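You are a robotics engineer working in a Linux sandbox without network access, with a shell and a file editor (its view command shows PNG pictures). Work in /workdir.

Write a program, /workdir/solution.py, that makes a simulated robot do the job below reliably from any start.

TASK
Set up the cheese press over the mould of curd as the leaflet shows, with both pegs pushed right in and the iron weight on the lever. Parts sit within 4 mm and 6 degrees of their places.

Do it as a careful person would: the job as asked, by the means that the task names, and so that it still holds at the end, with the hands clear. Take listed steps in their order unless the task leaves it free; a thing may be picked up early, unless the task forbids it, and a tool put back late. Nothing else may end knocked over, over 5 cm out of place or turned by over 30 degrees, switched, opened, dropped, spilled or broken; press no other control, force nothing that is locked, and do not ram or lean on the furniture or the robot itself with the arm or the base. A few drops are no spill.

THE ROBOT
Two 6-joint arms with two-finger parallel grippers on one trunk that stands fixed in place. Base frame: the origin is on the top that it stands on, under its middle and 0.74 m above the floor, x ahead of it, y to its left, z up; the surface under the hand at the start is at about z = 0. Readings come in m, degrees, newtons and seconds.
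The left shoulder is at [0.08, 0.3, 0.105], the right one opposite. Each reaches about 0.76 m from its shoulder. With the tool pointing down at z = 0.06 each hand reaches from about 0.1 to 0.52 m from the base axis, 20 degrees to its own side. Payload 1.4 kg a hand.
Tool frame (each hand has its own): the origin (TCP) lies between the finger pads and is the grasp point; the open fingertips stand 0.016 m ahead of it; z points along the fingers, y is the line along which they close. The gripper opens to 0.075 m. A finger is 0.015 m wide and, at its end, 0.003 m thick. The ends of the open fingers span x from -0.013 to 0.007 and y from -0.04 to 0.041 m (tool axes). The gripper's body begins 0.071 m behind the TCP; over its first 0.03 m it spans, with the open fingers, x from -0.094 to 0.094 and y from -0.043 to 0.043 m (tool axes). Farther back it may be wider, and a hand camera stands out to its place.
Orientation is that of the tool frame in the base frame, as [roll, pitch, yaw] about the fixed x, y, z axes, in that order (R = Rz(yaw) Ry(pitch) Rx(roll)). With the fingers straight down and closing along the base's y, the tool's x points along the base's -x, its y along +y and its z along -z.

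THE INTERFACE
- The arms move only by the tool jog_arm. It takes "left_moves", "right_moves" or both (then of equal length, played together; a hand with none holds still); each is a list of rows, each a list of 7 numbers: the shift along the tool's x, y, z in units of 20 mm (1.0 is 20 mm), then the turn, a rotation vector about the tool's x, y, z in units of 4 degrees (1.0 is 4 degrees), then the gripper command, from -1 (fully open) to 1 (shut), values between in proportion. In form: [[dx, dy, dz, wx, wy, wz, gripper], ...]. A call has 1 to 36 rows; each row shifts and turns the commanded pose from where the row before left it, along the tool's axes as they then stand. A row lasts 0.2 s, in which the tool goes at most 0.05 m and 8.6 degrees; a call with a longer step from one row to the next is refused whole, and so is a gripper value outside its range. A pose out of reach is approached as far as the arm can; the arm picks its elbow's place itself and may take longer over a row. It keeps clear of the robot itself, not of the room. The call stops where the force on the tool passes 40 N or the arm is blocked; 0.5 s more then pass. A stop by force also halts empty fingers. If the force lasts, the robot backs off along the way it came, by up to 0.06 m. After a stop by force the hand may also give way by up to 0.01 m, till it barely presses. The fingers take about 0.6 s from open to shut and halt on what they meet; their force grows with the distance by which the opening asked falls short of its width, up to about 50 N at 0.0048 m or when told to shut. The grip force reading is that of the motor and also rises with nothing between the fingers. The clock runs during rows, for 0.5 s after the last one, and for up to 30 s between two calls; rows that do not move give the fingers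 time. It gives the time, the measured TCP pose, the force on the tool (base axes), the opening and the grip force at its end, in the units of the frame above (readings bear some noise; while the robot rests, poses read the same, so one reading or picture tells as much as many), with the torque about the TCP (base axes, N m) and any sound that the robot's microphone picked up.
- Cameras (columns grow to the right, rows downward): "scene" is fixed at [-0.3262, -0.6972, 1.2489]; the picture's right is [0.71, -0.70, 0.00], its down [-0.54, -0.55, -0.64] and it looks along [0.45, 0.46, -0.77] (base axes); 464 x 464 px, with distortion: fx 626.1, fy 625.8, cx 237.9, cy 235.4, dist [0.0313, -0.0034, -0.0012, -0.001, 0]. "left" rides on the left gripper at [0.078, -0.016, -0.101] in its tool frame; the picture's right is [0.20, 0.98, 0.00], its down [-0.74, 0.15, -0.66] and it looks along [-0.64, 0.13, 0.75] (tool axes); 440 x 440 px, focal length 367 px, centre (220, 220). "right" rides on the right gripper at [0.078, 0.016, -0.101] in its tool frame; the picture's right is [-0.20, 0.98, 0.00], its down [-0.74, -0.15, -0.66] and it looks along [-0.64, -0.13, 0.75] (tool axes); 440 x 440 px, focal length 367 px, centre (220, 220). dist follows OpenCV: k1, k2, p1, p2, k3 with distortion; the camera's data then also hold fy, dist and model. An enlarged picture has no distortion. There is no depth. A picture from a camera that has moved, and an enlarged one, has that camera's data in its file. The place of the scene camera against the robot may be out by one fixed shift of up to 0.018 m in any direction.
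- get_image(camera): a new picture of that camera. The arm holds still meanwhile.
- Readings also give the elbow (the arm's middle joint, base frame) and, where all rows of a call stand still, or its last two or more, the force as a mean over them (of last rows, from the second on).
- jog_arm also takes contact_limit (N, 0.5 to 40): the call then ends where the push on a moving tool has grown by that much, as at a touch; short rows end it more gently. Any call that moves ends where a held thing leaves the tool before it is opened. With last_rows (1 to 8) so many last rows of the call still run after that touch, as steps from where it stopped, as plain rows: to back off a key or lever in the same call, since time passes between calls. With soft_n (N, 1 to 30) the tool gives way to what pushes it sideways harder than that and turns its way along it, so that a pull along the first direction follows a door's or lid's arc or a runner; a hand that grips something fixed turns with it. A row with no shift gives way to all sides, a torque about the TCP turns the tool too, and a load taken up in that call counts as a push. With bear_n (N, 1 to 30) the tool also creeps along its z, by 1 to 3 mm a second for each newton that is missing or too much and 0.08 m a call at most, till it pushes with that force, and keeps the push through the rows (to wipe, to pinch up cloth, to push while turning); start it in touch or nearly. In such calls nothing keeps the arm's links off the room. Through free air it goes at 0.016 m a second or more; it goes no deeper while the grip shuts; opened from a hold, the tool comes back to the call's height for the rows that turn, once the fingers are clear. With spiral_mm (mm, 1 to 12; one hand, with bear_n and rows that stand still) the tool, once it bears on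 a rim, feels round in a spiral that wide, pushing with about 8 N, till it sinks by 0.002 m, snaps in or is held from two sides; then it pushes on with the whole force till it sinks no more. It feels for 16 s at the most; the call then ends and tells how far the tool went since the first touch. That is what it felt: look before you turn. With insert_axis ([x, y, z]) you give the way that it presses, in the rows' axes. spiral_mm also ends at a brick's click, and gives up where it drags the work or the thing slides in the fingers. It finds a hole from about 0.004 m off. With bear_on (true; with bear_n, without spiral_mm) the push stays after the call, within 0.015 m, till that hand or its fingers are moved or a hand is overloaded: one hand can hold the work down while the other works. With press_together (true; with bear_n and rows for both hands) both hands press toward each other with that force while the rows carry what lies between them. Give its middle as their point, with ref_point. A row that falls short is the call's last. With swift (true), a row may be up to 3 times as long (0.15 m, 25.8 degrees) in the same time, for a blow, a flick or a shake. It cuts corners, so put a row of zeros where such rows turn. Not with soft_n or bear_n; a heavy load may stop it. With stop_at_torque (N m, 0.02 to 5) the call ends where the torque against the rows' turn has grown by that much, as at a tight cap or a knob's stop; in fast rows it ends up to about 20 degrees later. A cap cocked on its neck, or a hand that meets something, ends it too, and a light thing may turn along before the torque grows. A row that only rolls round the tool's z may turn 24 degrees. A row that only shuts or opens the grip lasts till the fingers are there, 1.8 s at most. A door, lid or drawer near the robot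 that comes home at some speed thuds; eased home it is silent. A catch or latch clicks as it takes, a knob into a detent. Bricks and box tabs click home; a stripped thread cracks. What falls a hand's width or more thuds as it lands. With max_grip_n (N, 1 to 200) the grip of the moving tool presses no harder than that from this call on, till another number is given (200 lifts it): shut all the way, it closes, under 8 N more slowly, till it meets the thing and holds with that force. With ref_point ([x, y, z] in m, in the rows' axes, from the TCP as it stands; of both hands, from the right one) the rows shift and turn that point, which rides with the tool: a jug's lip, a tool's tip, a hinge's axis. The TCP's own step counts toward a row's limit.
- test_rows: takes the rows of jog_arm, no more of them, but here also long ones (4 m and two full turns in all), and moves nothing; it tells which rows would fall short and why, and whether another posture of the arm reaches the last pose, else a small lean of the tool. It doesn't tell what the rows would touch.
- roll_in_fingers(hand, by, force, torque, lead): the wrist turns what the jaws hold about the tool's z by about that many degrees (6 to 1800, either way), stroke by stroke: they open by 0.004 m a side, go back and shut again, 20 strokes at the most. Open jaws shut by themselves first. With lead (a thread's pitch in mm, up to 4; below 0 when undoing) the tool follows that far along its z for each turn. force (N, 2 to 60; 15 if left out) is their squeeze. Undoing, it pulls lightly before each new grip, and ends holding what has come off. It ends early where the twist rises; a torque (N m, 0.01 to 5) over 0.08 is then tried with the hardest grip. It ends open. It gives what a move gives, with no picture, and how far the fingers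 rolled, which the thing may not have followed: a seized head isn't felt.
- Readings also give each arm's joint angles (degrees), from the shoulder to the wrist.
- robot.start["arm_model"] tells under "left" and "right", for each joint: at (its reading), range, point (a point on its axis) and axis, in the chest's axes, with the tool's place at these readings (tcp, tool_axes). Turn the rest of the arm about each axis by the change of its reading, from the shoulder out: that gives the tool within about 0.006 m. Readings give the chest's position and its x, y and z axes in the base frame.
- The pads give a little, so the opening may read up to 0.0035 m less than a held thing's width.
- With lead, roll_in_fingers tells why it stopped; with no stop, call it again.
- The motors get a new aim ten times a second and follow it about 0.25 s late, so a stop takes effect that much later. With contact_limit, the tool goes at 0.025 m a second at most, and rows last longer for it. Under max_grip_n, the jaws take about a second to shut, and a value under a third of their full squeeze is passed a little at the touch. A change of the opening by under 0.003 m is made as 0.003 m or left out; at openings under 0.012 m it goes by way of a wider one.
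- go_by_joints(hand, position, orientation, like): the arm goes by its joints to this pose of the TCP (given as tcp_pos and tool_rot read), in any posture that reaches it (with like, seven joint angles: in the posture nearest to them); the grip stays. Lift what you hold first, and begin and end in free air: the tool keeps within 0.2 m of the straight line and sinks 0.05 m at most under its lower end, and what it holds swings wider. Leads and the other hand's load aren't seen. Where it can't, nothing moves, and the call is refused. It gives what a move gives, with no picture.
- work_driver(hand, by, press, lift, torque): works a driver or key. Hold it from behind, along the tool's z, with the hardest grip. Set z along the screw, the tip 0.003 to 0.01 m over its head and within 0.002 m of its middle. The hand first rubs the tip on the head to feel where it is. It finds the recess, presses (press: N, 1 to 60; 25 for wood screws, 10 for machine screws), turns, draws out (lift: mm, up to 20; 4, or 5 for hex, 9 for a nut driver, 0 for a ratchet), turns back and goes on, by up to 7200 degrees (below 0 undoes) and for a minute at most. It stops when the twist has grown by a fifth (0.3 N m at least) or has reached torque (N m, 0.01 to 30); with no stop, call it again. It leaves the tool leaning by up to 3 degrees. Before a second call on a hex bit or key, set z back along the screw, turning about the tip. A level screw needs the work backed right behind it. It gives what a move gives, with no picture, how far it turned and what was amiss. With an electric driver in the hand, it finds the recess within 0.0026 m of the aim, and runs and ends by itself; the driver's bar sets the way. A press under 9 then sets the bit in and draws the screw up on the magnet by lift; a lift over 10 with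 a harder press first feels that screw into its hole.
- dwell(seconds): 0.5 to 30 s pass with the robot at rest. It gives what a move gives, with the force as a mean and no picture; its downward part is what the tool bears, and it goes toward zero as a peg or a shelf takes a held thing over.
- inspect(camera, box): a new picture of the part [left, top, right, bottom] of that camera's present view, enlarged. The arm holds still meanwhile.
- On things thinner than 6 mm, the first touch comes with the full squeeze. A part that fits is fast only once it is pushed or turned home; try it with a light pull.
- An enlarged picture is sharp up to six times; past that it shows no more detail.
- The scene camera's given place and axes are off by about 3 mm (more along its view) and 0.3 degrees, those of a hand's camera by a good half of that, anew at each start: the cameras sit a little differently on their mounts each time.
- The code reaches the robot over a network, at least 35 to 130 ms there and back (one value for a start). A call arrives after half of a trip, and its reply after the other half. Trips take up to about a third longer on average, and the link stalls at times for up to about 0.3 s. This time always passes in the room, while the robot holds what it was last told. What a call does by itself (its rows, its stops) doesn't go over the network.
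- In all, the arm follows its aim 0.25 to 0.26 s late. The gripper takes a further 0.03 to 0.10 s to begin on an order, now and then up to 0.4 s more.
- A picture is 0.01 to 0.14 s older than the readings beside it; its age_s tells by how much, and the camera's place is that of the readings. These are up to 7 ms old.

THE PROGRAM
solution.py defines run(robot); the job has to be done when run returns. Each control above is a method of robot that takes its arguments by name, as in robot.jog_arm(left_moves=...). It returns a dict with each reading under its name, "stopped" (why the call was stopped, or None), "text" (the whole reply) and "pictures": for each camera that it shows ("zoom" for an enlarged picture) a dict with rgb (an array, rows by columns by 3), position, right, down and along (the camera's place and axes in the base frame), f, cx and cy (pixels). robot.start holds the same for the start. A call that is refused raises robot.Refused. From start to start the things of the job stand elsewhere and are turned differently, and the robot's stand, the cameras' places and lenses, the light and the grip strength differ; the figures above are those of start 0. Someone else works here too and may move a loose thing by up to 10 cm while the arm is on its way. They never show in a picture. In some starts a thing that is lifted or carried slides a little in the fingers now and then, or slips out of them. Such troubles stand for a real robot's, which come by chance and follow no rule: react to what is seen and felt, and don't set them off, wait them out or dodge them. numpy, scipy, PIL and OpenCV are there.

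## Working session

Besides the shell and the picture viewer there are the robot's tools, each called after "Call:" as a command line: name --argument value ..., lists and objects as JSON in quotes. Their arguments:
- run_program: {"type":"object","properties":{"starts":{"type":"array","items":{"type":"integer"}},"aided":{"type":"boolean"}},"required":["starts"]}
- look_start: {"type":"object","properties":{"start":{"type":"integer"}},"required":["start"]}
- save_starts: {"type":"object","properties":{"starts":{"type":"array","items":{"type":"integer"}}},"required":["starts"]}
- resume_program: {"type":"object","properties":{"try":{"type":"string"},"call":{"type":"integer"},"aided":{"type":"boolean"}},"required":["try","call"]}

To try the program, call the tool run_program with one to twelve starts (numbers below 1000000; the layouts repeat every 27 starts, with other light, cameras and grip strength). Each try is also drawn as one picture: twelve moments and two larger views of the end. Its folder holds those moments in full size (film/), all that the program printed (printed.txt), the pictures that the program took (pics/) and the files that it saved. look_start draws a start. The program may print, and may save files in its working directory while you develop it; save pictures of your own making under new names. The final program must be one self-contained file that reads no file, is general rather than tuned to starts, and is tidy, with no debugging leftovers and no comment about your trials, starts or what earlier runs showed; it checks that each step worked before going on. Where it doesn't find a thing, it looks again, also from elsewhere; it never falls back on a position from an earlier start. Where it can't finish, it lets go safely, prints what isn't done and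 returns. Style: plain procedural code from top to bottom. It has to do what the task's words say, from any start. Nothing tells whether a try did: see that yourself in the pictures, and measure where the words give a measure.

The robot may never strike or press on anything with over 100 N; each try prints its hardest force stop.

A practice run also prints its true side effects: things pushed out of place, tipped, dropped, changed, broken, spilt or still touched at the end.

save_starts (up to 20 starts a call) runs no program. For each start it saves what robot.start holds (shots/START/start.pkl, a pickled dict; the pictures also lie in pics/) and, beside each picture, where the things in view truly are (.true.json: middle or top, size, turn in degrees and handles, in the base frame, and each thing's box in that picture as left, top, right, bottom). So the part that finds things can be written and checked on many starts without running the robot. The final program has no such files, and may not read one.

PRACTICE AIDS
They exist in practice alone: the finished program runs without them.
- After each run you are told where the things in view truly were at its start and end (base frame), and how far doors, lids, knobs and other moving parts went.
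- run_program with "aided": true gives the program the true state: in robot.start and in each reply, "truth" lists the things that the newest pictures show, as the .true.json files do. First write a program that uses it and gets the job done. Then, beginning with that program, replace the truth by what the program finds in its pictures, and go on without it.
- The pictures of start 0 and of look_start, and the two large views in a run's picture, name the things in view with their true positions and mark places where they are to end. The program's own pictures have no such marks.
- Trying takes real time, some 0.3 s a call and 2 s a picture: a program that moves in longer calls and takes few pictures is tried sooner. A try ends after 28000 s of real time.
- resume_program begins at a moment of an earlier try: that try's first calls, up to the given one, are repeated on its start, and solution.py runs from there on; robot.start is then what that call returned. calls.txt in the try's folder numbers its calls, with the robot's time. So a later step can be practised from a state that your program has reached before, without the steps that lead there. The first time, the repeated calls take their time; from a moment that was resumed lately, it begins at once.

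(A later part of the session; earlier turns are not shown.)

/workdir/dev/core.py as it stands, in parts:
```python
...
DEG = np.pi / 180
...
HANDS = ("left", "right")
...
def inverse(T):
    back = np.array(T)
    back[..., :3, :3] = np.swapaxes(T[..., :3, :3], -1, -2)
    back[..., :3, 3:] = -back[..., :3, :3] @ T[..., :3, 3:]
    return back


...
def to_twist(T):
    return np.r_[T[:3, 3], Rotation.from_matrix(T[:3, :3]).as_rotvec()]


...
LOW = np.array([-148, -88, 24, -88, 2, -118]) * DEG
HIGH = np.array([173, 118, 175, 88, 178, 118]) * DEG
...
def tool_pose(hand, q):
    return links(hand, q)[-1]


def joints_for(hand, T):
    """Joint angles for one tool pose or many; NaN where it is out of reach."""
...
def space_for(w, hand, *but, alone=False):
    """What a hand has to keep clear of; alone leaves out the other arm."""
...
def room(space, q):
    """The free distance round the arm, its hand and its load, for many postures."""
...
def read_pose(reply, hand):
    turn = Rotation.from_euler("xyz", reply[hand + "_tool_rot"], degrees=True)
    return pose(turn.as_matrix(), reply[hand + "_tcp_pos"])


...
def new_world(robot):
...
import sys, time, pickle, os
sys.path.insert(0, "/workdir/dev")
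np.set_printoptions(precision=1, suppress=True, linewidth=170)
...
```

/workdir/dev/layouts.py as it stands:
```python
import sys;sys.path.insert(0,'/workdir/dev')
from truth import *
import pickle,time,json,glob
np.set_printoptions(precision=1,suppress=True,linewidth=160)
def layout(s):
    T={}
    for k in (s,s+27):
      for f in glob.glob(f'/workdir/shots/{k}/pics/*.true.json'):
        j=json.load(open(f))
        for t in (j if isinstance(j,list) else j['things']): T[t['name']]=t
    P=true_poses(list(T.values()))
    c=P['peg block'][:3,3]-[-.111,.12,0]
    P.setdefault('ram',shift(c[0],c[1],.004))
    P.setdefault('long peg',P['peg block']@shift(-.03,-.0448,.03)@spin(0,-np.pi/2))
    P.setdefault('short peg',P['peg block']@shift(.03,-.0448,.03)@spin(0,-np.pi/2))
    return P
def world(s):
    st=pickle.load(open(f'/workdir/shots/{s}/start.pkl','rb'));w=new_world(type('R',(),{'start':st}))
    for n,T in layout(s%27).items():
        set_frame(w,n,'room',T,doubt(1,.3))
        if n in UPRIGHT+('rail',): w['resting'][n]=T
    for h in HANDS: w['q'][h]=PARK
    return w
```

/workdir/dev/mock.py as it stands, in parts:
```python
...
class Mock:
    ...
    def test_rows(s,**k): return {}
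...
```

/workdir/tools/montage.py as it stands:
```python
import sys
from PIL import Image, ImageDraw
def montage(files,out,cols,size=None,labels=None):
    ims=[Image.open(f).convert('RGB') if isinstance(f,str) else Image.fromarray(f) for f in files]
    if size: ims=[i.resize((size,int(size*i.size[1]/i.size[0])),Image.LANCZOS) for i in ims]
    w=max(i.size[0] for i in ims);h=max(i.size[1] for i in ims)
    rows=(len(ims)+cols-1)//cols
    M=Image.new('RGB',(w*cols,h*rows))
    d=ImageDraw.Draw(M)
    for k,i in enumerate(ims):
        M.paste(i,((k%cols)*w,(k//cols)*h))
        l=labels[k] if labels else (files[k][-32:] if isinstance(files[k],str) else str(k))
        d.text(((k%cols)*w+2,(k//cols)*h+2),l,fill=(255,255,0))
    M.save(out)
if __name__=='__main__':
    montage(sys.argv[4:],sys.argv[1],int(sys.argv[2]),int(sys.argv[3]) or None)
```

Call:
run_program --starts '[14,22,2]' --aided true

```text
start 14: the program ran to its end; ended at 1272 s after 871 calls; force stops 0; side effects: none; picture: runs/015_start14/film.png
truly, at the start (base frame, m): cheese press base middle [0.314, -0.283, 0.027], turned -92.0 degrees; whey dish middle [0.057, -0.121, 0.009], turned -12.0 degrees; cheese mould middle [0.332, 0.012, 0.036], turned 143.0 degrees; round follower middle [0.169, 0.009, 0.019], turned -2.0 degrees; drilled post middle [0.171, -0.232, 0.119], turned -134.0 degrees; plain post middle [0.554, -0.494, 0.119], turned 62.0 degrees; guide rail middle [0.245, -0.657, 0.008], turned -27.0 degrees; square ram middle [0.408, -0.65, 0.047], turned -90.0 degrees; press lever middle [0.438, -0.25, 0.038], turned -90.0 degrees; iron weight middle [0.374, 0.138, 0.017], turned -69.0 degrees; long peg middle [0.282, -0.5, 0.03], turned -90.0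 degrees; short peg middle [0.261, -0.56, 0.031], turned -90.0 degrees; leaflet middle [0.595, -0.038, 0.133], turned -87.0 degrees
truly, at the end (base frame, m): cheese press base middle [0.314, -0.283, 0.027], turned -92.0 degrees; whey dish middle [0.318, -0.228, 0.055], turned 29.0 degrees; cheese mould middle [0.317, -0.23, 0.086], turned 136.0 degrees; round follower middle [0.316, -0.23, 0.117], turned -30.0 degrees; drilled post middle [0.32, -0.153, 0.136], turned -93.0 degrees; plain post middle [0.313, -0.303, 0.136], turned 87.0 degrees; guide rail middle [0.317, -0.228, 0.173], turned 88.0 degrees; square ram middle [0.317, -0.228, 0.179], turned -92.0 degrees; press lever middle [0.437, -0.455, 0.04], turned 156.0 degrees; iron weight middle [0.304, -0.422, 0.07], turned 158.0 degrees; long peg middle [0.294, -0.152, 0.031], turned -92.0 degrees; short peg middle [0.176, -0.279, 0.009], turned -18.0 degrees

start 22: the program ran to its end; ended at 586 s after 422 calls; force stops 0; side effects: ch long peg is still touched; picture: runs/015_start22/film.png
truly, at the start (base frame, m): cheese press base middle [0.304, 0.287, 0.027], turned -91.0 degrees; whey dish middle [0.114, 0.445, 0.009], turned 161.0 degrees; cheese mould middle [0.45, 0.491, 0.036], turned -117.0 degrees; round follower middle [0.105, 0.619, 0.019], turned 89.0 degrees; drilled post middle [0.226, 0.042, 0.119], turned -50.0 degrees; plain post middle [0.577, 0.034, 0.119], turned 58.0 degrees; guide rail middle [0.169, -0.11, 0.008], turned 142.0 degrees; square ram middle [0.458, -0.15, 0.047], turned -90.0 degrees; press lever middle [0.488, 0.25, 0.038], turned -90.0 degrees; iron weight middle [0.477, 0.614, 0.017], turned -8.0 degrees; long peg middle [0.332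, 0.0, 0.03], turned -90.0 degrees; leaflet middle [0.644, 0.496, 0.133], turned -89.0 degrees
truly, at the end (base frame, m): cheese press base middle [0.304, 0.287, 0.027], turned -91.0 degrees; whey dish middle [0.305, 0.343, 0.055], turned 139.0 degrees; cheese mould middle [0.305, 0.343, 0.086], turned -137.0 degrees; round follower middle [0.305, 0.344, 0.117], turned -2.0 degrees; drilled post middle [0.307, 0.417, 0.136], turned 89.0 degrees; plain post middle [0.304, 0.267, 0.136], turned 89.0 degrees; guide rail middle [0.169, -0.11, 0.008], turned 142.0 degrees; square ram middle [0.458, -0.15, 0.047], turned -90.0 degrees; press lever middle [0.488, 0.25, 0.038], turned -90.0 degrees; iron weight middle [0.477, 0.614, 0.017], turned -8.0 degrees; long peg middle [0.338, 0.391, 0.339], turned 127.0 degrees; leaflet middle [0.644, 0.496, 0.133], turned -89.0 degrees
Not done: long peg

start 2: the program ran to its end; ended at 1192 s after 881 calls; force stops 0; side effects: none; picture: runs/015_start2/film.png
truly, at the start (base frame, m): cheese press base middle [0.372, -0.225, 0.027], turned -88.0 degrees; whey dish middle [0.2, -0.146, 0.009], turned -127.0 degrees; cheese mould middle [0.317, 0.04, 0.036], turned -68.0 degrees; round follower middle [0.345, 0.226, 0.019], turned -126.0 degrees; drilled post middle [0.555, -0.734, 0.119], turned 8.0 degrees; plain post middle [0.529, -0.572, 0.119], turned -179.0 degrees; guide rail middle [0.193, -0.656, 0.008], turned 151.0 degrees; square ram middle [0.458, -0.65, 0.047], turned -90.0 degrees; press lever middle [0.488, -0.25, 0.038], turned -90.0 degrees; iron weight middle [0.179, 0.081, 0.017], turned -18.0 degrees; long peg middle [0.332, -0.5, 0.03], turned -90.0 degrees; short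 peg middle [0.311, -0.56, 0.031], turned -90.0 degrees; leaflet middle [0.646, -0.003, 0.133], turned -95.0 degrees
truly, at the end (base frame, m): cheese press base middle [0.373, -0.225, 0.027], turned -88.0 degrees; whey dish middle [0.373, -0.17, 0.055], turned -106.0 degrees; cheese mould middle [0.371, -0.17, 0.086], turned -69.0 degrees; round follower middle [0.37, -0.17, 0.117], turned -163.0 degrees; drilled post middle [0.369, -0.095, 0.136], turned 92.0 degrees; plain post middle [0.373, -0.245, 0.136], turned -89.0 degrees; guide rail middle [0.371, -0.17, 0.173], turned 91.0 degrees; press lever middle [0.518, -0.35, 0.04], turned 179.0 degrees; iron weight middle [0.383, -0.372, 0.07], turned 1.0 degrees; long peg middle [0.343, -0.096, 0.031], turned -88.0 degrees; short peg middle [0.162, -0.089, 0.009], turned 46.0 degrees
```

```bash
cd /workdir && grep -v "  fit [0-9]\|path \|arrived\|watch" runs/015_start14/log.txt | cut -c1-150 | awk '/ROUTE drilled/{f=1} f' | grep -v "TRUTH \(dish\|mould\|follower\|base\)" | head -230
```

```text
 298.8    39 ROUTE drilled post 2.0
 298.8    39 TAKE drilled post left [ -4.8   0.  128.5] [-0.7 -0.7 -0.3] 0
 319.9    40 at grasp [ 1.8  0.4  1.3 -0.1  0.2 -0. ]
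 322.5    40 closed 35.4 52.5
 326.7    40 lift [-0.5  0.2  0.2  0.1  0.  -0.2] [0.4 0.5 1. ] 35.4
 331.1    40 lift [ 0.7 -0.9  0.1 -0.  -0.1  0. ] [0.5 0.2 0.8] 35.4
 331.1    40 ROUTE drilled post 4.0
 331.1    40 PUT IN drilled post left [-0.  -0.9 -0.3] [ 48.   21.5  99.7   1.   50.3 -18.2]
 340.8    40 line up drilled post [60.3  1. ] 0.94
 353.3    42 line up drilled post [33.4  0.8] 0.55
 353.3    42 drive [33.4  0.8] [-0.1  1.2  1.3] 0.2 [-0.1, 0.0, -0.7]
 354.8    42 drive [26.4  0.4] [0.  0.3 0.4] 0.2 [1.2, 0.4, 1.6]
 356.0    42 drive [25.9  1.8] [ 0.6 -1.2 -1.2] 0.7 [0.5, 0.6, 2.5]
 357.1    42 drive [18.2  1.7] [ 0.1  0.  -1.3] 0.4 [-0.2, 0.9, -0.7]
 357.1    42 drive [18.8  0.5] [ 0.1  0.  -1.3] 0.4 [-0.2, 0.9, -0.7]
 358.5    42 drive [10.3  0.9] [ 0.7 -1.5 -0.7] 0.3 [0.0, -1.9, -0.8]
 360.0    42 drive [0.8 1. ] [ 0.8 -1.9 -1.1] 0.3 [0.5, 1.5, 2.4]
 360.0    42 driven [0.3 0.4]
 366.1    43 RESULT drilled post [-0.2  0.1  0.3 -0.2  0.3  0.2]
 366.1    43 TRUTH drilled post [-129.1    0.5  136. ] -92.0 0 [0.017, 0.255] believed [-129.6    0.6  135.6]
 366.1    43 ROUTE plain post 1.8
 366.1    43 TAKE plain post right [  0.    5.  171.4] [ 0.8 -0.4 -0.5] 0
 387.7    43 at grasp [-1.3  0.4  0.9  0.1 -0.3 -0.2]
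 389.9    43 closed 23.5 51.9
 394.1    43 lift [ 0.5 -0.3  0.9  0.   0.1 -0. ] [-1.6  0.8  1.9] 23.5
 396.7    43 lift [-0.5 -0.3 -0.4  0.   0.1 -0.1] [-3.4  1.8  2.8] 23.5
 396.7    44 ROUTE plain post 3.6
 396.7    44 PUT IN plain post right [ 0.9 -0.  -0.5] [  1.8 -51.3 137.4  30.9  94.1   2.1]
 404.4    44 line up plain post [55.9  1.5] 1.14
 425.3    46 line up plain post [35.1  1.6] 0.9
 437.5    48 line up plain post [33.7  1.6] 0.63
 451.1    50 line up plain post [36.1  1. ] 0.52
 454.9    50 line up plain post [36.2  0.8] 0.64
 465.9    52 drive [34.1  1.2] [-1.3 -0.1  0.8] 0.3 [0.0, 0.0, -2.5]
 467.3    52 drive [26.5  1.1] [-0.1 -0.2  0.4] 0.3 [0.4, 0.8, 0.9]
 468.6    52 drive [20.6  0.7] [ 0.5 -0.1  0.1] 0.3 [1.0, 0.1, 0.2]
 468.6    52 drive [20.5  0.3] [ 0.5 -0.1  0.1] 0.4 [1.0, 0.1, 0.2]
 470.1    52 drive [11.1  0.2] [0.2 0.1 0.2] 0.2 [0.0, -0.3, -0.3]
 471.5    52 drive [1.2 0.6] [ 0.2 -0.2  0.5] 0.2 [0.8, 1.1, 0.5]
 471.5    52 driven [1.2 0.4]
 477.6    53 RESULT plain post [ 0.8  0.5  0.4  0.  -0.1  0.4]
 477.6    53 TRUTH drilled post [-129.1    0.5  136. ] -92.0 0 [0.017, 0.255] believed [-129.7    0.5  135.6]
 477.6    53 TRUTH plain post [ 21.   -0.3 136. ] 88.0 0 [0.017, 0.255] believed [ 20.6   0.4 135.7]
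 477.6    53 ROUTE long peg 1.19
 477.6    53 TAKE long peg right [ -0.   -2.8 -21.1] [ 0.8 -0.  -0.6] 0
 505.1    54 at grasp [ 1.2  0.8  1.  -0.2  0.3  0.1]
 507.1    54 closed 16.7 51.5
 510.4    54 lift [-0.8 -1.3  0.7 -0.  -0.4 -0.5] [-4.   1.5  4.5] 16.7
 515.5    54 lift [ 1.1  0.2 -0.4 -0.3  0.2  0.3] [-0.5  0.4  0.3] 16.7
 515.5    54 ROUTE long peg 2.44
 515.5    54 PUT IN long peg right [ 0.8  0.1 -0.6] [ 58.2 -38.9 162.8  12.9 125.7  54.4]
 545.2    56 line up long peg [104.8   2. ] 1.01
 553.0    58    fit BAD 376 left peg block q0.31 s1.0 n118 
 558.1    58 line up long peg [87.2  2. ] 0.96
 565.6    60    fit BAD 385 left long peg q0.33 s1.7 n244 
 569.7    60 line up long peg [86.   1.5] 0.68
 583.5    62 line up long peg [85.   0.5] 0.6
 583.5    62 drive [85.   0.5] [-1.7 -0.6  2.1] 0.1 [0.2, 0.2, -0.2]
 585.0    62 drive [76.9  1.3] [ 0.7  0.9 -1.8] 0.3 [-1.7, 0.8, 1.0]
 586.2    62 drive [71.   0.7] [ 0.9  1.1 -1.9] 0.3 [-1.9, 0.7, 1.0]
 586.2    62 drive [71.   0.7] [ 0.9  1.1 -1.9] 0.2 [-1.9, 0.7, 1.0]
 587.7    62 drive [62.9  0.7] [-0.1  0.6 -0.4] 0.3 [-1.2, 2.6, 0.8]
 589.2    62 drive [50.5  0.2] [ 0.5  0.5 -1.1] 0.2 [0.2, -0.5, 0.4]
 590.8    62 drive [35.1  0.7] [-0.7 -0.2  0.5] 0.2 [-0.7, 0.1, 0.8]
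 592.5    62 drive [20.5  0.7] [ 1.6  1.  -1.8] 0.3 [-1.1, 1.0, 0.1]
 594.1    62 drive [4.4 0.9] [-0.3  0.1 -0. ] 0.2 [-1.7, -0.1, 1.4]
 595.4    62 drive [-1.2  1.2] [ 7.4  3.2 -8. ] 0.4 [-11.2, -3.7, 9.2]
 596.4    62 drive [-1.3  3.1] [ 8.6  3.5 -8.1] 1.1 [-13.1, -3.2, 8.2]
 597.4    62 drive [-1.5  2.3] [10.8  3.9 -8.9] 1.0 [-9.4, -3.6, 8.4]
 597.4    62 driven [-3.1  0.7]
 603.4    63 RESULT long peg [-0.2 -0.4  0.8 -0.2 -0.3 -0.6]
 603.4    63 TRUTH drilled post [-130.1    1.5  136. ] -92.0 0 [0.017, 0.255] believed [-129.7    0.7  135.5]
 603.4    63 TRUTH plain post [ 21.   -0.3 136. ] 88.0 0 [0.017, 0.255] believed [ 20.6   0.5 135.7]
 603.4    63 TRUTH long peg [-129.2  -25.5   31. ] -92.0 90 [0.019, 0.042] believed [-130.4  -26.2   31.3]
 603.4    64 ROUTE rail 0.62
 603.4    64 TAKE rail right [-26.    0.   19.4] [-0.2  0.1 -1. ] 1
 640.8    65 at grasp [-0.8  0.3 -0.2 -0.2 -0.2 -0.1]
 642.9    65 closed 47.7 52.0
 645.3    65 lift [-0.6  0.1  1.8 -0.1  0.1 -0. ] [0.6 0.1 2.2] 47.7
 648.0    65 lift [-0.9  0.6  0.1 -0.1  0.1 -0.1] [ 0.9 -0.4  4.1] 47.7
 648.0    65 PASS ON rail right [420.9  81.7 218.6] True
 662.5    66 TAKE rail left [-61.    0.   10.7] [-0.3  0.9  0.2] 0
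 662.5    66 GOAL not free left [nan nan nan nan nan nan]
 662.5    67 ROUTE rail 0.59
 662.5    67 PASS ON rail right [ 420.4 -180.8  357. ] True
 672.5    67 TAKE rail left [61.  -0.  10.7] [ 0.6 -0.8 -0. ] 0
 687.5    67 at grasp [-0.5  0.1  0.3 -0.1 -0.2  0.1]
 689.6    67 closed 47.7 51.7
 696.6    67 ROUTE rail 2.8
 696.6    67 PUT IN rail left [-0.1 -1.   0. ] [ 47.   25.1 111.1 -43.1  46.    2.3]
 714.1    68 line up rail [105.    4.8] 0.54
 725.2    69 line up rail [96.7  0.4] 0.56
 725.2    69 drive [96.7  0.4] [-0.1  1.  -0.1] 0.7 [0.1, -0.1, -0.6]
 726.9    69 drive [92.4  2.2] [ 0.2 -0.7 -0.3] 0.4 [1.6, -0.6, 0.5]
 728.1    69 drive [88.4  1.6] [ 0.6 -1.5 -0.5] 0.5 [1.0, 0.3, -0.8]
 729.4    69 drive [85.1  1.1] [ 0.   0.3 -0.5] 0.5 [-0.2, 0.5, 1.0]
 730.4    69 drive [80.   0.6] [-0.   0.6 -0.7] 0.5 [0.0, -0.1, -0.6]
 730.4    69 drive [80.4  0.7] [-0.   0.6 -0.7] 0.5 [0.0, -0.1, -0.6]
 732.1    69 drive [75.   1.4] [ 0.1  0.1 -0.1] 0.3 [0.6, 0.1, -0.6]
 733.4    69 drive [65.3  0.7] [ 0.1  0.2 -0. ] 0.4 [-0.5, -0.3, -0.4]
 734.9    69 drive [50.7  1.3] [ 0.   0.1 -0.3] 0.2 [0.0, -1.3, 0.2]
 736.3    69 drive [38.7  1.6] [ 0.  -1.1 -0.4] 0.8 [0.4, -0.1, -0.2]
 737.8    69 drive [22.1  2.3] [ 0.3 -1.  -0.7] 0.5 [-1.1, 1.5, -0.3]
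 739.5    69 drive [7.9 0.9] [ 0.1 -1.3  0. ] 0.1 [1.0, -0.2, -0.4]
 740.7    69 drive [1.  1.1] [ 0.1 -0.4  0.2] 0.2 [0.2, -0.4, 0.7]
 740.7    70 driven [1.  0.8]
 747.3    70 RESULT rail [-0.7 -0.5  0.6 -0.1  0.1 -0.2]
 747.3    70 TRUTH drilled post [-129.1    1.5  136. ] -93.0 0 [0.017, 0.255] believed [-129.4   -0.2  135.5]
 747.3    70 TRUTH plain post [ 21.   -0.3 136. ] 88.0 0 [0.017, 0.255] believed [ 20.4   0.3 135.5]
 747.3    70 TRUTH rail [-54.    0.1 173. ] 87.0 180 [0.165, 0.181] believed [-54.5   0.2 173.2]
 747.3    70 TRUTH long peg [-130.2  -25.6   31. ] -93.0 90 [0.019, 0.042] believed [-130.4  -26.2   31.3]
 747.3    70 ROUTE ram 2.0
 747.3    70 TAKE ram right [-0.  -4.2 69.6] [ 0.8 -0.  -0.6] 0
 769.3    71 at grasp [1.5 0.3 1.1 0.  0.3 0.1]
 771.5    71 closed 17.2 52.5
 774.9    71 lift [ 0.6 -0.2  0.4 -0.1  0.2  0.3] [-1.3  0.7  1.9] 17.2
 779.7    71 lift [-4.1  0.  -1.4  0.2 -0.5 -0.2] [-0.9  0.4  1.1] 17.2
 779.7    71 ROUTE ram 4.0
 779.7    71 PUT IN ram right [ 0.8 -0.  -0.6] [ 27.7 -34.3 120.8  45.3 112.9  21.3]
 791.1    72 line up ram [68.6  1.8] 0.64
 803.2    73 line up ram [49.2  0.4] 0.79
 811.2    75 line up ram [49.6  0.7] 0.65
 821.1    77 line up ram [48.9  0.2] 0.41
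 821.1    77 drive [48.9  0.2] [-0.3 -0.1  0. ] 0.3 [-0.3, 0.6, -1.7]
 822.6    77 drive [40.2  0.3] [-0.5  0.   1.2] 0.5 [-0.4, 0.0, 1.3]
 823.9    77 drive [34.1  0.3] [-1.2 -0.2  1.9] 0.1 [0.0, 1.1, 1.2]
 823.9    77 drive [34.1  0.3] [-1.2 -0.2  1.9] 0.1 [0.0, 1.1, 1.2]
 825.4    77 drive [26.9  0.4] [-0.4 -0.1  1. ] 0.2 [1.3, 0.2, 1.4]
 826.8    77 drive [16.   0.7] [-0.8  0.1  1.2] 0.2 [0.9, 0.3, 1.6]
 828.5    77 drive [2.1 0.5] [-0.5 -0.   1.2] 0.2 [-0.1, 0.8, 1.2]
 829.5    77 drive [-0.7  0.3] [ 0.  -0.1  0.4] 0.2 [0.8, -0.3, 1.3]
 829.5    78 driven [-0.7  0.4]
 835.7    78 RESULT ram [ 0.2  0.1 -0.3 -0.3  0.1 -0.2]
 835.7    78 TRUTH drilled post [-129.1    1.5  136. ] -93.0 0 [0.017, 0.255] believed [-130.3    0.4  135.8]
 835.7    78 TRUTH plain post [ 21.   -0.3 136. ] 88.0 0 [0.017, 0.255] believed [ 20.3   0.2 135.6]
 835.7    78 TRUTH rail [-55.    0.1 173. ] 88.0 180 [0.165, 0.181] believed [-54.6   0.2 173.1]
 835.7    78 TRUTH ram [-54.    0.1 179. ] -93.0 0 [0.136, 0.222] believed [-54.4   0.5 179.2]
 835.7    78 TRUTH long peg [-130.2  -25.6   31. ] -93.0 90 [0.019, 0.042] believed [-130.4  -26.2   31.3]
 835.7    79 ROUTE lever 0.57
 835.7    79 TAKE lever right [60.6  0.  25.9] [ 0.   0.5 -0.9] 2
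 858.3    79 at grasp [ 1.4  1.7  2.3 -0.4 -0.1  0.1]
 860.3    79 closed 11.7 52.2
 862.8    79 lift [ 0.9  0.1  1.2 -0.3  0.   0.2] [-0.1 -0.4  2.1] 11.7
 865.5    79 lift [ 0.4  0.1  0.9 -0.2  0.   0.3] [-0.2 -0.7  4.9] 11.7
 865.5    79 PASS ON lever right [243.4 206.6 130.2] True
 879.0    81 TAKE lever left [-29.9  -4.6  22.2] [ 0.6 -0.5 -0.7] 4
 886.3    81    fit BAD 599 left base q0.40 s3.9 n63 
 895.3    82 at grasp [-0.2  0.3  0.5 -0.  -0.2  0. ]
 897.3    82 closed 21.6 52.3
 904.2    82 ROUTE lever 2.55
 904.2    82 PUT IN lever left [ 0.9 -0.4 -0. ] [ 79.8  49.2  63.7 -18.  149.4 -88. ]
 916.2    82 GOAL not free left [ 79.7  48.   52.6  -5.6 149.4 -88. ]
 930.3    83 line up lever [43.4  5.9] 0.49
 935.7    83 line up lever [33.7  1.1] 1.0
 939.9    84 line up lever [39.5  1.6] 1.13
 944.4    84 line up lever [36.   0.9] 1.12
 948.6    85 line up lever [38.4  0.9] 1.16
 952.9    86 drive [36.5  1.3] [1.3 0.1 0.3] 0.2 [0.5, -4.1, -0.2]
 954.1    86 drive [31.   1.5] [ 1.  -0.2  0.8] 0.3 [-0.2, -1.3, -1.2]
 955.4    86 drive [26.   1.6] [ 1.2  0.  -0.7] 0.8 [0.0, -1.1, -1.4]
 956.5    86 drive [22.6  0.8] [ 1.5 -0.6 -0.4] 0.2 [-0.1, 3.0, -0.9]
 956.5    86 drive [22.6  0.8] [ 1.5 -0.6 -0.4] 0.2 [-0.1, 3.0, -0.9]
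 957.8    86 drive [13.2  1.9] [ 1.3 -0.5  0.2] 0.3 [1.8, -3.0, 0.1]
 959.3    86 drive [0.9 2. ] [ 1.7 -0.2 -0.3] 0.2 [0.3, 3.2, 0.2]
 959.3    86 driven [0.9 2. ]
 965.2    86 RESULT lever [-2.4 -0.6 -2.9 -0.   4.5  0.1]
 965.2    86 TRUTH drilled post [-129.1    0.5  136. ] -92.0 0 [0.017, 0.255] believed [-130.1    0.3  135.8]
 965.2    86 TRUTH plain post [ 21.   -0.3 136. ] 88.0 0 [0.017, 0.255] believed [ 20.3   0.2 135.6]
 965.2    86 TRUTH rail [-54.1   1.1 173. ] 88.0 180 [0.165, 0.181] believed [-54.7   0.1 173.1]
 965.2    86 TRUTH ram [-54.    0.1 179. ] -92.0 0 [0.136, 0.222] believed [-54.4   0.5 179.2]
 965.2    86 TRUTH lever [  3.    0.1 238. ] -92.0 4 [0.195, 0.281] believed [  2.8  -0.  238.6]
 965.2    86 TRUTH long peg [-130.2  -25.6   31. ] -93.0 90 [0.019, 0.042] believed [-130.4  -26.2   31.4]
 965.2    87 ROUTE short peg 1.92
 965.2    87 TAKE short peg right [  0.    0.4 -17.2] [ 0.7 -0.  -0.7] 0
 982.7    88    fit BAD 665 right short peg q0.32 s1.7 n1620 
 982.7    88 SEEK short peg
 982.7    88 ROUTE short peg 1.6
 982.7    88 TAKE short peg right [ -0.7  -2.7 -21.1] [ 0.7 -0.2 -0.7] 0
 990.6    89 at grasp [ 0.1 -0.6 -0.5  0.3  0.3 -0. ]
 992.6    89 closed 16.5 51.7
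 995.1    89 lift [ 0.1 -1.3  1.   0.1 -0.2 -0.1] [-2.1  1.7  3. ] 16.5
 997.6    89 lift [-0.1  0.4  0.5  0.3 -0.1 -0. ] [-2.4  2.4  3.7] 16.5
 997.6    89 ROUTE short peg 3.2
 997.6    89 PUT IN short peg right [ 0.8  0.3 -0.6] [ 34.2 -39.9 121.5  41.6 100.6  46. ]
1026.2    90 line up short peg [59.8  2.1] 0.87
1034.7    92    fit BAD 688 left plain post q0.24 s1.7 n124 
1039.6    92 line up short peg [42.6  1.5] 1.21
1051.4    94 line up short peg [44.1  2.8] 0.61
1060.7    96    fit BAD 706 left short peg q0.27 s2.3 n226 
1065.1    96 line up short peg [42.7  1.5] 0.56
1067.4    97 line up short peg [43.5  0.5] 0.57
1067.4    97 drive [43.5  0.5] [-0.2 -0.1 -0.2] 0.2 [1.1, 0.2, 0.9]
1069.0    97 drive [37.5  3.2] [ 0.6  0.4 -0.1] 0.6 [-1.1, 0.9, -0.1]
1070.2    97 drive [33.1  5.1] [1.5 0.3 0.1] 1.3 [-2.4, 0.2, -1.3]
1071.5    97 drive [32.5  5.1] [2.3 0.2 0.5] 1.3 [-3.4, 0.0, -1.5]
1072.7    97 drive [32.4  4.5] [ 3.1 -0.   0.9] 1.3 [-3.3, -0.6, -2.6]
1073.8    97 drive [32.5  4. ] [ 2.8 -0.5  2.4] 1.2 [-2.6, -1.0, -2.4]
1074.8    97 drive [32.2  3.5] [ 3.3 -0.7  3.1] 1.0 [-3.1, 0.3, -1.9]
1075.9    97 drive [32.2  1.3] [4.9 0.1 2.2] 0.6 [-4.1, -1.0, -0.5]
1076.9    97 drive [31.2  1.1] [7.1 1.5 0.2] 0.5 [-6.0, 0.0, -0.5]
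1079.6    97 line up short peg [44.7  1.4] 0.69
1089.8    99 line up short peg [44.3  0.6] 0.62
1103.2   101 line up short peg [43.3  2. ] 0.52
1107.1   101 line up short peg [43.1  1.1] 1.73
1122.6   104 line up short peg [45.   0.8] 0.58
1122.6   104 drive [45.   0.8] [-0.7 -0.3  0.7] 0.3 [-0.8, 0.2, -0.1]
1124.1   104 drive [37.7  0.4] [ 0.3  0.5 -0. ] 0.2 [-1.6, -0.3, -1.7]
1125.3   104 drive [29.5  0.2] [ 0.6  0.6 -0.4] 0.4 [-0.7, -0.3, -0.3]
1125.3   104 drive [30.3  0.5] [ 0.6  0.6 -0.4] 0.3 [-0.7, -0.3, -0.3]
1126.8   104 drive [23.9  0.8] [ 1.4  0.8 -0.9] 0.5 [-3.6, -1.0, -0.8]
1128.1   104 drive [22.6  2.5] [ 4.8  2.2 -2.8] 1.8 [-6.7, -0.9, 1.4]
1129.3   104 drive [22.   2.6] [ 5.9  2.6 -2.8] 1.1 [-5.7, -2.5, 0.5]
1130.3   104 drive [20.   1.9] [ 5.9  1.7 -1.7] 0.7 [-6.1, 0.1, 2.7]
1131.4   104 drive [18.2  1.6] [ 5.8  2.3 -1.6] 0.5 [-6.0, 0.6, 1.5]
1132.4   104 drive [16.5  1.4] [ 6.1  2.2 -1.6] 0.4 [-7.0, -1.5, 0.4]
1133.5   104 drive [12.3  1.6] [ 5.3  1.7 -1.2] 0.7 [-6.4, -0.2, 0.6]
1134.7   104 drive [5.4 3.2] [ 4.8  1.9 -1.5] 0.9 [-5.2, -1.2, 1.0]
1135.9   104 drive [-6.7  5.5] [ 3.8  1.7 -1.4] 1.0 [-5.3, -1.9, -0.2]
1135.9   104    fit BAD 773 left drilled post q0.10 s1.0 n498 
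1135.9   104 driven [-5.6  8.4]
1142.8   104    fit BAD 778 right short peg q0.12 s1.7 n1201 
1142.8   105    fit BAD 779 left short peg q0.17 s1.6 n738 slid 12
1142.8   105    fit BAD 780 scene short peg q0.04 s0.5 n271 
1142.8   105 RESULT short peg [-0.3 -7.   5.4  2.4  0.6  0.7]
1142.8   105 TRUTH drilled post [-130.1    1.5  136. ] -92.0 0 [0.017, 0.255] believed [-130.1    0.3  136.2]
1142.8   105 TRUTH plain post [ 20.    0.7 136. ] 88.0 0 [0.017, 0.255] believed [ 20.3   0.1 135.7]
1142.8   105 TRUTH rail [-55.1   1.1 173. ] 88.0 180 [0.165, 0.181] believed [-54.6   0.1 173.1]
1142.8   105 TRUTH ram [-55.1   1.1 179. ] -92.0 0 [0.136, 0.222] believed [-54.5   0.5 179.2]
1142.8   105 TRUTH lever [  3.    0.1 238. ] -93.0 4 [0.195, 0.281] believed [  3.5   0.3 238. ]
1142.8   105 TRUTH long peg [-130.2  -24.6   31. ] -92.0 90 [0.019, 0.042] believed [-130.4  -26.1   31.3]
```

View /workdir/runs/015_start14/film.png

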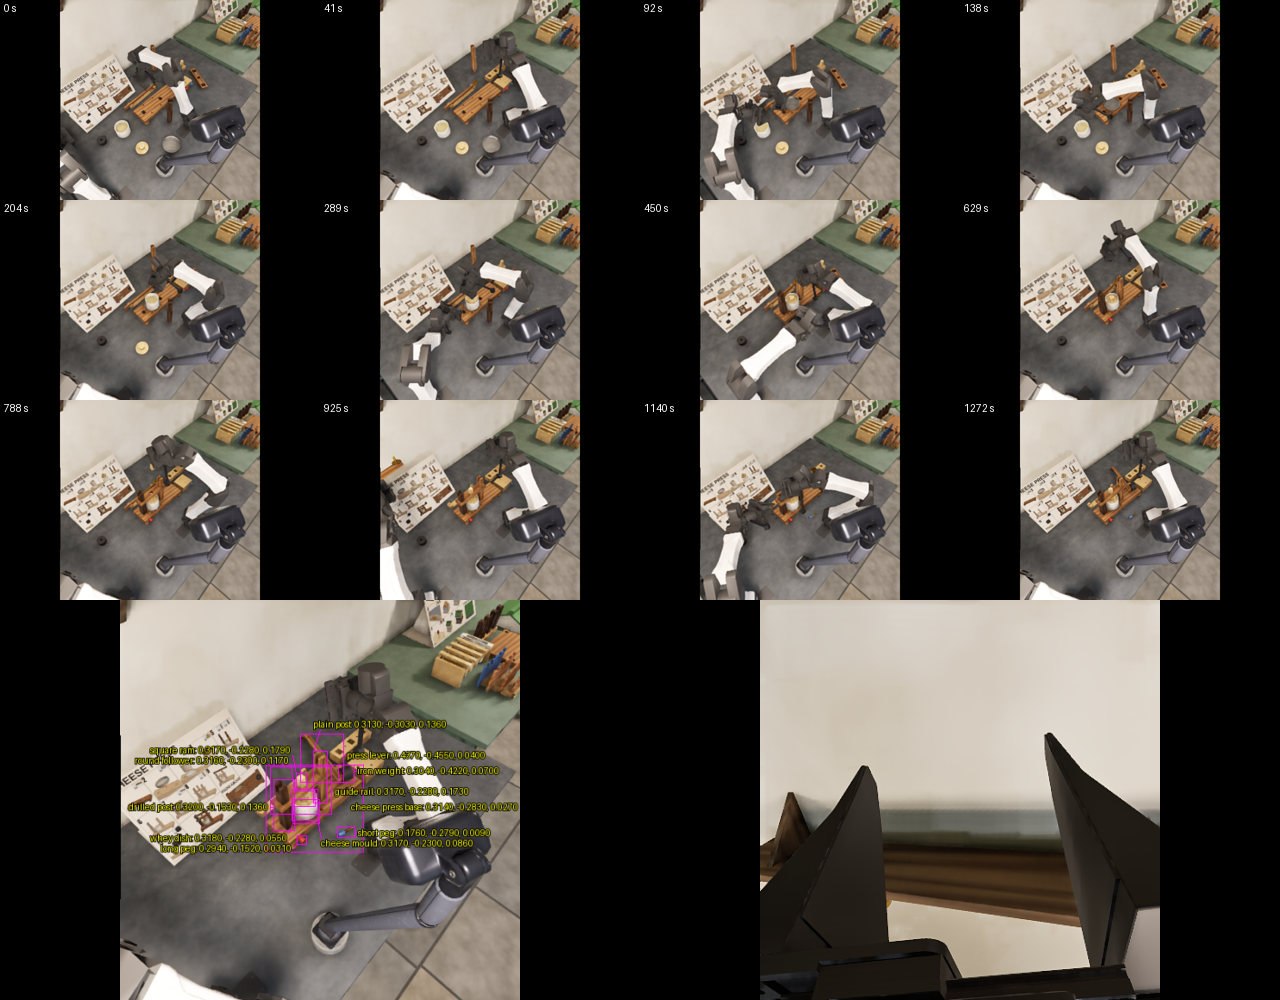

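```bash
cd /workdir && ls runs/015_start14/fits | awk -F. '$1>650 && $1<781' | tr '\n' ' '; F=runs/015_start14/fits; python3 tools/montage.py v/a.png 3 440 $(ls $F/* | awk -F'[/.]' '$4>=755 && $4<=779' | tail -7 | head -6); grep -v "  fit [0-9]\|path \|arrived\|watch\|TRUTH" runs/015_start22/log.txt | cut -c1-150 | awk '/ROUTE long/{f=1} f' | head -40
```

```text
0657.png 0658.png 0664.png 0665.png 0669.png 0670.png 0672.png 0678.png 0684.png 0685.png 0688.png 0689.png 0694.png 0697.png 0698.png 0703.png 0706.png 0707.png 0712.png 0715.png 0726.png 0727.png 0730.png 0731.png 0736.png 0739.png 0740.png 0745.png 0750.png 0754.png 0755.png 0760.png 0763.png 0773.png 0774.png 0778.png 0779.png 0780.png  448.4    46 ROUTE long peg 0.59
 448.4    46 TAKE long peg left [  2.2  -8.1 -14.4] [ 0.5  0.2 -0.8] 0
 477.5    46 at grasp [-0.9 -0.7  2.   0.3 -0.1  0.2]
 479.6    46 closed 16.8 50.3
 482.1    46 lift [-0.1 -0.3  0.9  0.1  0.3  0. ] [-1.2  0.3  0.4] 16.8
 487.0    46 lift [ 0.   0.1 -0.9 -0.1 -0.  -0.2] [ 0.2  0.4 -0.7] 16.8
 487.0    46 ROUTE long peg 1.78
 487.0    46 PUT IN long peg left [ 0.5 -0.  -0.9] [-67.2 -32.7 159.   39.6  63.8 111.4]
 487.0    47 SHORT left hand would fall short: row 36 (row 36: the arm would meet the robot's body; short by 0.026 m and 2.0 degrees; no clear posture
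 487.0    49 SHORT left hand would fall short: row 32 (row 32: the arm would meet the robot's body; short by 0.028 m and 1.0 degrees; no clear posture
 487.0    51 SHORT left hand would fall short: row 35 (row 35: the arm would meet the robot's body; short by 0.026 m and 7.0 degrees; no clear posture
 487.0    52 SHORT left hand would fall short: row 35, 36 (row 35: the arm would meet the robot's body; short by 0.01 m and 4.0 degrees; no clear post
 487.0    53 SHORT left hand would fall short: row 29 (row 29: the arm would meet the robot's body; short by 0.025 m and 8.0 degrees; no clear posture
 487.0    54 SHORT left hand would fall short: row 36 (row 36: the arm would meet the robot's body; short by 0.026 m and 1.0 degrees; no clear posture
 487.0    56 SHORT left hand would fall short: row 32 (row 32: the arm would meet the robot's body; short by 0.029 m and 4.0 degrees; no clear posture
 487.0    56 SHORT left hand would fall short: row 31, 32 (row 31: the arm would meet the robot's body; short by 0.007 m and 7.0 degrees; no clear pos
 487.0    56 ROUTE long peg 1.78
 487.0    56 PUT IN long peg left [ 0.5 -0.  -0.9] [-67.2 -32.7 159.   39.6  63.8 111.4]
 487.0    58 SHORT left hand would fall short: row 31 (row 31: the arm would meet the robot's body; short by 0.029 m and 5.0 degrees; no clear posture
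 487.0    59 SHORT left hand would fall short: row 34 (row 34: the arm would meet the robot's body; short by 0.029 m and 5.0 degrees; no clear posture
 487.0    60 SHORT left hand would fall short: row 33, 34 (row 33: the arm would meet the robot's body; short by 0.012 m and 4.0 degrees; no clear pos
 487.0    60 SHORT left hand would fall short: row 30 (row 30: the arm would meet the robot's body; short by 0.025 m and 3.0 degrees; no clear posture
 487.0    62 SHORT left hand would fall short: row 28 (row 28: the arm would meet the robot's body; short by 0.025 m and 5.0 degrees; no clear posture
 487.0    64 SHORT left hand would fall short: row 33 (row 33: the arm would meet the robot's body; short by 0.028 m and 2.0 degrees; no clear posture
 487.0    67 SHORT left hand would fall short: row 34, 35 (row 34: the arm would meet the robot's body; short by 0.006 m and 1.0 degrees; no clear pos
 487.0    67 SHORT left hand would fall short: row 31 (row 31: the arm would meet the robot's body; short by 0.027 m and 3.0 degrees; no clear posture
 487.0    67 ROUTE long peg 1.78
 487.0    67 PUT IN long peg left [ 0.5 -0.  -0.9] [-67.2 -32.7 159.   39.6  63.8 111.4]
 487.0    68 SHORT left hand would fall short: row 27 (row 27: the arm would meet the robot's body; short by 0.031 m and 7.0 degrees; no clear posture
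 487.0    70 SHORT left hand would fall short: row 33 (row 33: the arm would meet the robot's body; short by 0.023 m and 3.0 degrees; no clear posture
 487.0    73 SHORT left hand would fall short: row 33, 34 (row 33: the arm would meet the robot's body; short by 0.006 m and 3.0 degrees; no clear pos
 487.0    74 SHORT left hand would fall short: row 32 (row 32: the arm would meet the robot's body; short by 0.025 m and 4.0 degrees; no clear posture
 487.0    75 SHORT left hand would fall short: row 29 (row 29: the arm would meet the robot's body; short by 0.029 m and 3.0 degrees; no clear posture
 487.0    75 SHORT left hand would fall short: row 32 (row 32: the arm would meet the robot's body; short by 0.034 m and 5.0 degrees; no clear posture
 487.0    77 SHORT left hand would fall short: row 33 (row 33: the arm would meet the robot's body; short by 0.033 m and 6.0 degrees; no clear posture
 487.0    78 SHORT left hand would fall short: row 34 (row 34: the arm would meet the robot's body; short by 0.028 m and 2.0 degrees; no clear posture
 487.0    78 ROUTE long peg 1.78
 487.0    78 PUT IN long peg left [ 0.5 -0.  -0.9] [-67.2 -32.7 159.   39.6  63.8 111.4]
 487.0    80 SHORT left hand would fall short: row 34 (row 34: the arm would meet the robot's body; short by 0.03 m and 3.0 degrees; no clear posture 
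 487.0    81 SHORT left hand would fall short: row 34, 35 (row 34: the arm would meet the robot's body; short by 0.004 m and 2.0 degrees; no clear pos
```

View /workdir/v/a.png

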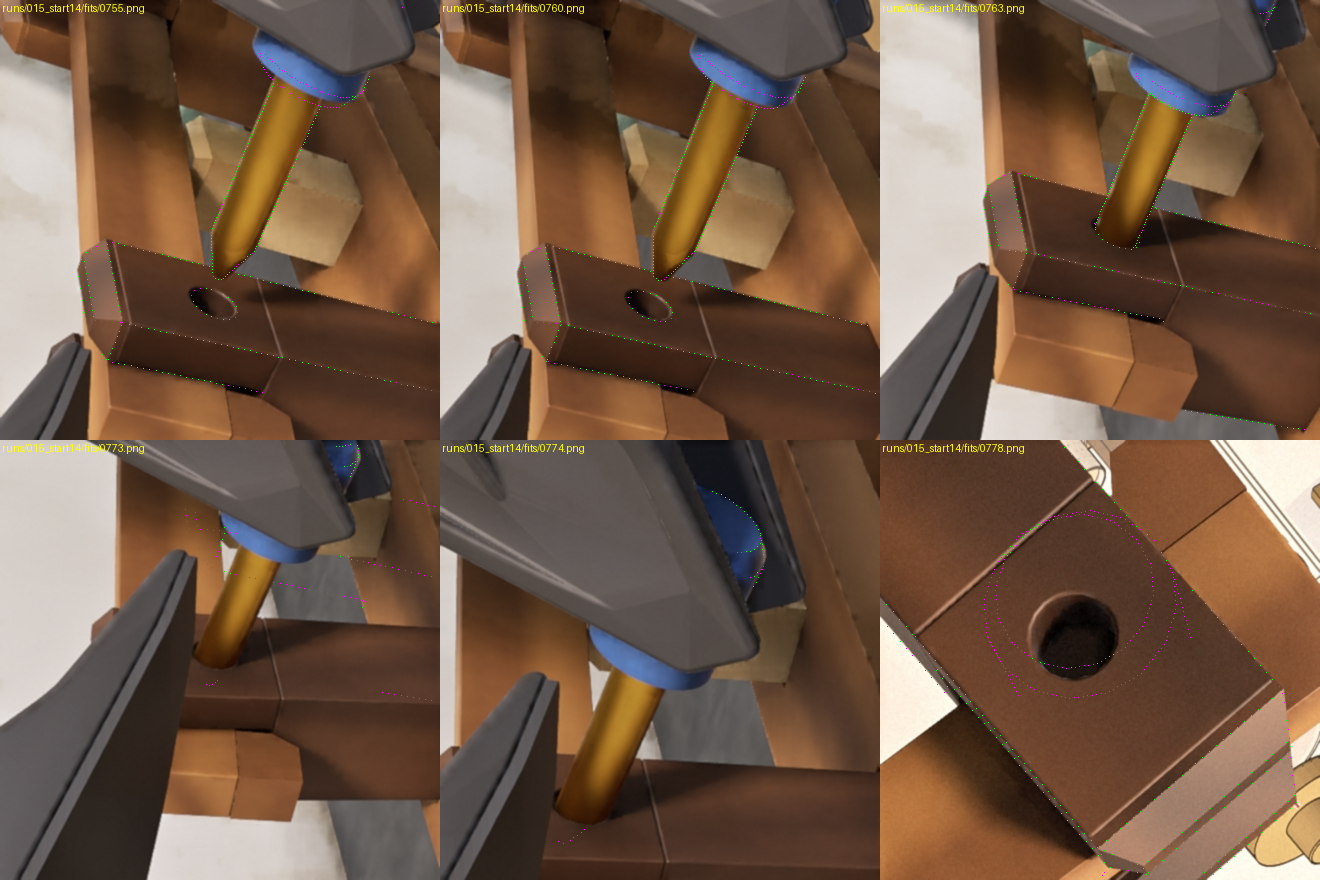

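```bash
cd /workdir && cp -r src bak/src_1140
grep -m1 SHORT runs/015_start22/log.txt | cut -c1-500; grep -c SHORT runs/015_start*/log.txt; grep "BAD" runs/015_start*/log.txt | awk '{print $7,$8,$9,$10}' | sed 's/q0.*//' | sort | uniq -c | sort -rn | head -20
cat > solution.py <<'E'
import sys;sys.path.insert(0,'/workdir/dev')
from core import *
import pickle
def run(robot):
    w=new_world(robot);rng=np.random.default_rng(int(abs(robot.start['left_tcp_pos'][0])*1e4));out=[]
    for hand in HANDS:
        space=space_for(w,hand);start=read_pose(robot.start,hand)
        q=rng.uniform(LOW+.03,HIGH-.03,(40000,6));T=tool_pose(hand,q)
        ok=(abs(np.nan_to_num(joints_for(hand,T),nan=9)-q).max(1)<.01)&(T[:,2,3]>.01)&(T[:,2,3]<.5)&(T[:,0,3]>-.05)&(T[:,2,2]<.5)&(abs(q[:,0])<1.9)
        q=q[ok][:3000];r=np.concatenate([room(space,q[i:i+300]) for i in range(0,len(q),300)])
        q=q[(r>-.012)&(r<.05)][:260]
        for p in q:
            T=tool_pose(hand,p);row=(to_twist(inverse(start)@T)/np.repeat([.02,4*DEG],3)).tolist()+[-1]
            try: t=robot.test_rows(**{hand+'_moves':[row]})['text']
            except robot.Refused as e: t='REFUSED '+str(e)
            out.append((hand,p,t))
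    pickle.dump((robot.start,out),open('probe.pkl','wb'))
E
```

```text
 487.0    47 SHORT left hand would fall short: row 36 (row 36: the arm would meet the robot's body; short by 0.026 m and 2.0 degrees; no clear posture reaches the last pose from here; it does with the tool turned by [-26.0, 2.0, -14.0] degrees about the base axes)
runs/015_start14/log.txt:0
runs/015_start2/log.txt:0
runs/015_start22/log.txt:56
     13 right dish 
      9 left follower 
      8 short peg 
      5 weight 
      5 lever 
      3 right short peg 
      2 scene follower 
      2 plain post 
      2 left ram 
      2 drilled post 
      1 scene dish 
      1 mould 
      1 left plain post 
      1 left peg block 
      1 left long peg 
      1 left dish 
      1 left base 
```

Call:
run_program --starts '[14,22,2]' --aided true

```text
start 14: the program ran to its end; ended at 66 s after 520 calls; force stops 0; side effects: none; picture: runs/016_start14/film.png
truly, at the start (base frame, m): cheese press base middle [0.314, -0.283, 0.027], turned -92.0 degrees; whey dish middle [0.057, -0.121, 0.009], turned -12.0 degrees; cheese mould middle [0.332, 0.012, 0.036], turned 143.0 degrees; round follower middle [0.169, 0.009, 0.019], turned -2.0 degrees; drilled post middle [0.171, -0.232, 0.119], turned -134.0 degrees; plain post middle [0.554, -0.494, 0.119], turned 62.0 degrees; guide rail middle [0.245, -0.657, 0.008], turned -27.0 degrees; square ram middle [0.408, -0.65, 0.047], turned -90.0 degrees; press lever middle [0.438, -0.25, 0.038], turned -90.0 degrees; iron weight middle [0.374, 0.138, 0.017], turned -69.0 degrees; long peg middle [0.282, -0.5, 0.03], turned -90.0 degrees; short peg middle [0.261, -0.56, 0.031], turned -90.0 degrees; leaflet middle [0.595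, -0.038, 0.133], turned -87.0 degrees
truly, at the end (base frame, m): cheese press base middle [0.314, -0.283, 0.027], turned -92.0 degrees; whey dish middle [0.057, -0.121, 0.009], turned -12.0 degrees; cheese mould middle [0.332, 0.012, 0.036], turned 143.0 degrees; round follower middle [0.169, 0.009, 0.019], turned -2.0 degrees; drilled post middle [0.171, -0.232, 0.119], turned -134.0 degrees; plain post middle [0.554, -0.494, 0.119], turned 62.0 degrees; guide rail middle [0.245, -0.657, 0.008], turned -27.0 degrees; square ram middle [0.408, -0.65, 0.047], turned -90.0 degrees; press lever middle [0.438, -0.25, 0.038], turned -90.0 degrees; iron weight middle [0.374, 0.138, 0.017], turned -69.0 degrees; long peg middle [0.282, -0.5, 0.03], turned -90.0 degrees; short peg middle [0.261, -0.56, 0.031], turned -90.0 degrees; leaflet middle [0.595, -0.038, 0.133], turned -87.0 degrees

start 22: the program ran to its end; ended at 30 s after 520 calls; force stops 0; side effects: none; picture: runs/016_start22/film.png
truly, at the start (base frame, m): cheese press base middle [0.304, 0.287, 0.027], turned -91.0 degrees; whey dish middle [0.114, 0.445, 0.009], turned 161.0 degrees; cheese mould middle [0.45, 0.491, 0.036], turned -117.0 degrees; round follower middle [0.105, 0.619, 0.019], turned 89.0 degrees; drilled post middle [0.226, 0.042, 0.119], turned -50.0 degrees; plain post middle [0.577, 0.034, 0.119], turned 58.0 degrees; guide rail middle [0.169, -0.11, 0.008], turned 142.0 degrees; square ram middle [0.458, -0.15, 0.047], turned -90.0 degrees; press lever middle [0.488, 0.25, 0.038], turned -90.0 degrees; iron weight middle [0.477, 0.614, 0.017], turned -8.0 degrees; long peg middle [0.332, 0.0, 0.03], turned -90.0 degrees; leaflet middle [0.644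, 0.496, 0.133], turned -89.0 degrees
truly, at the end (base frame, m): cheese press base middle [0.304, 0.287, 0.027], turned -91.0 degrees; whey dish middle [0.114, 0.445, 0.009], turned 161.0 degrees; cheese mould middle [0.45, 0.491, 0.036], turned -117.0 degrees; round follower middle [0.105, 0.619, 0.019], turned 89.0 degrees; drilled post middle [0.226, 0.042, 0.119], turned -50.0 degrees; plain post middle [0.577, 0.034, 0.119], turned 58.0 degrees; guide rail middle [0.169, -0.11, 0.008], turned 142.0 degrees; square ram middle [0.458, -0.15, 0.047], turned -90.0 degrees; press lever middle [0.488, 0.25, 0.038], turned -90.0 degrees; iron weight middle [0.477, 0.614, 0.017], turned -8.0 degrees; long peg middle [0.332, 0.0, 0.03], turned -90.0 degrees; leaflet middle [0.644, 0.496, 0.133], turned -89.0 degrees

start 2: the program ran to its end; ended at 28 s after 520 calls; force stops 0; side effects: none; picture: runs/016_start2/film.png
truly, at the start (base frame, m): cheese press base middle [0.372, -0.225, 0.027], turned -88.0 degrees; whey dish middle [0.2, -0.146, 0.009], turned -127.0 degrees; cheese mould middle [0.317, 0.04, 0.036], turned -68.0 degrees; round follower middle [0.345, 0.226, 0.019], turned -126.0 degrees; drilled post middle [0.555, -0.734, 0.119], turned 8.0 degrees; plain post middle [0.529, -0.572, 0.119], turned -179.0 degrees; guide rail middle [0.193, -0.656, 0.008], turned 151.0 degrees; square ram middle [0.458, -0.65, 0.047], turned -90.0 degrees; press lever middle [0.488, -0.25, 0.038], turned -90.0 degrees; iron weight middle [0.179, 0.081, 0.017], turned -18.0 degrees; long peg middle [0.332, -0.5, 0.03], turned -90.0 degrees; short peg middle [0.311, -0.56, 0.031], turned -90.0 degrees; leaflet middle [0.646, -0.003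, 0.133], turned -95.0 degrees
truly, at the end (base frame, m): cheese press base middle [0.372, -0.225, 0.027], turned -88.0 degrees; whey dish middle [0.2, -0.146, 0.009], turned -127.0 degrees; cheese mould middle [0.317, 0.04, 0.036], turned -68.0 degrees; round follower middle [0.345, 0.226, 0.019], turned -126.0 degrees; drilled post middle [0.555, -0.734, 0.119], turned 8.0 degrees; plain post middle [0.529, -0.572, 0.119], turned -179.0 degrees; guide rail middle [0.193, -0.656, 0.008], turned 151.0 degrees; square ram middle [0.458, -0.65, 0.047], turned -90.0 degrees; press lever middle [0.488, -0.25, 0.038], turned -90.0 degrees; iron weight middle [0.179, 0.081, 0.017], turned -18.0 degrees; long peg middle [0.332, -0.5, 0.03], turned -90.0 degrees; short peg middle [0.311, -0.56, 0.031], turned -90.0 degrees; leaflet middle [0.646, -0.003, 0.133], turned -95.0 degrees
```

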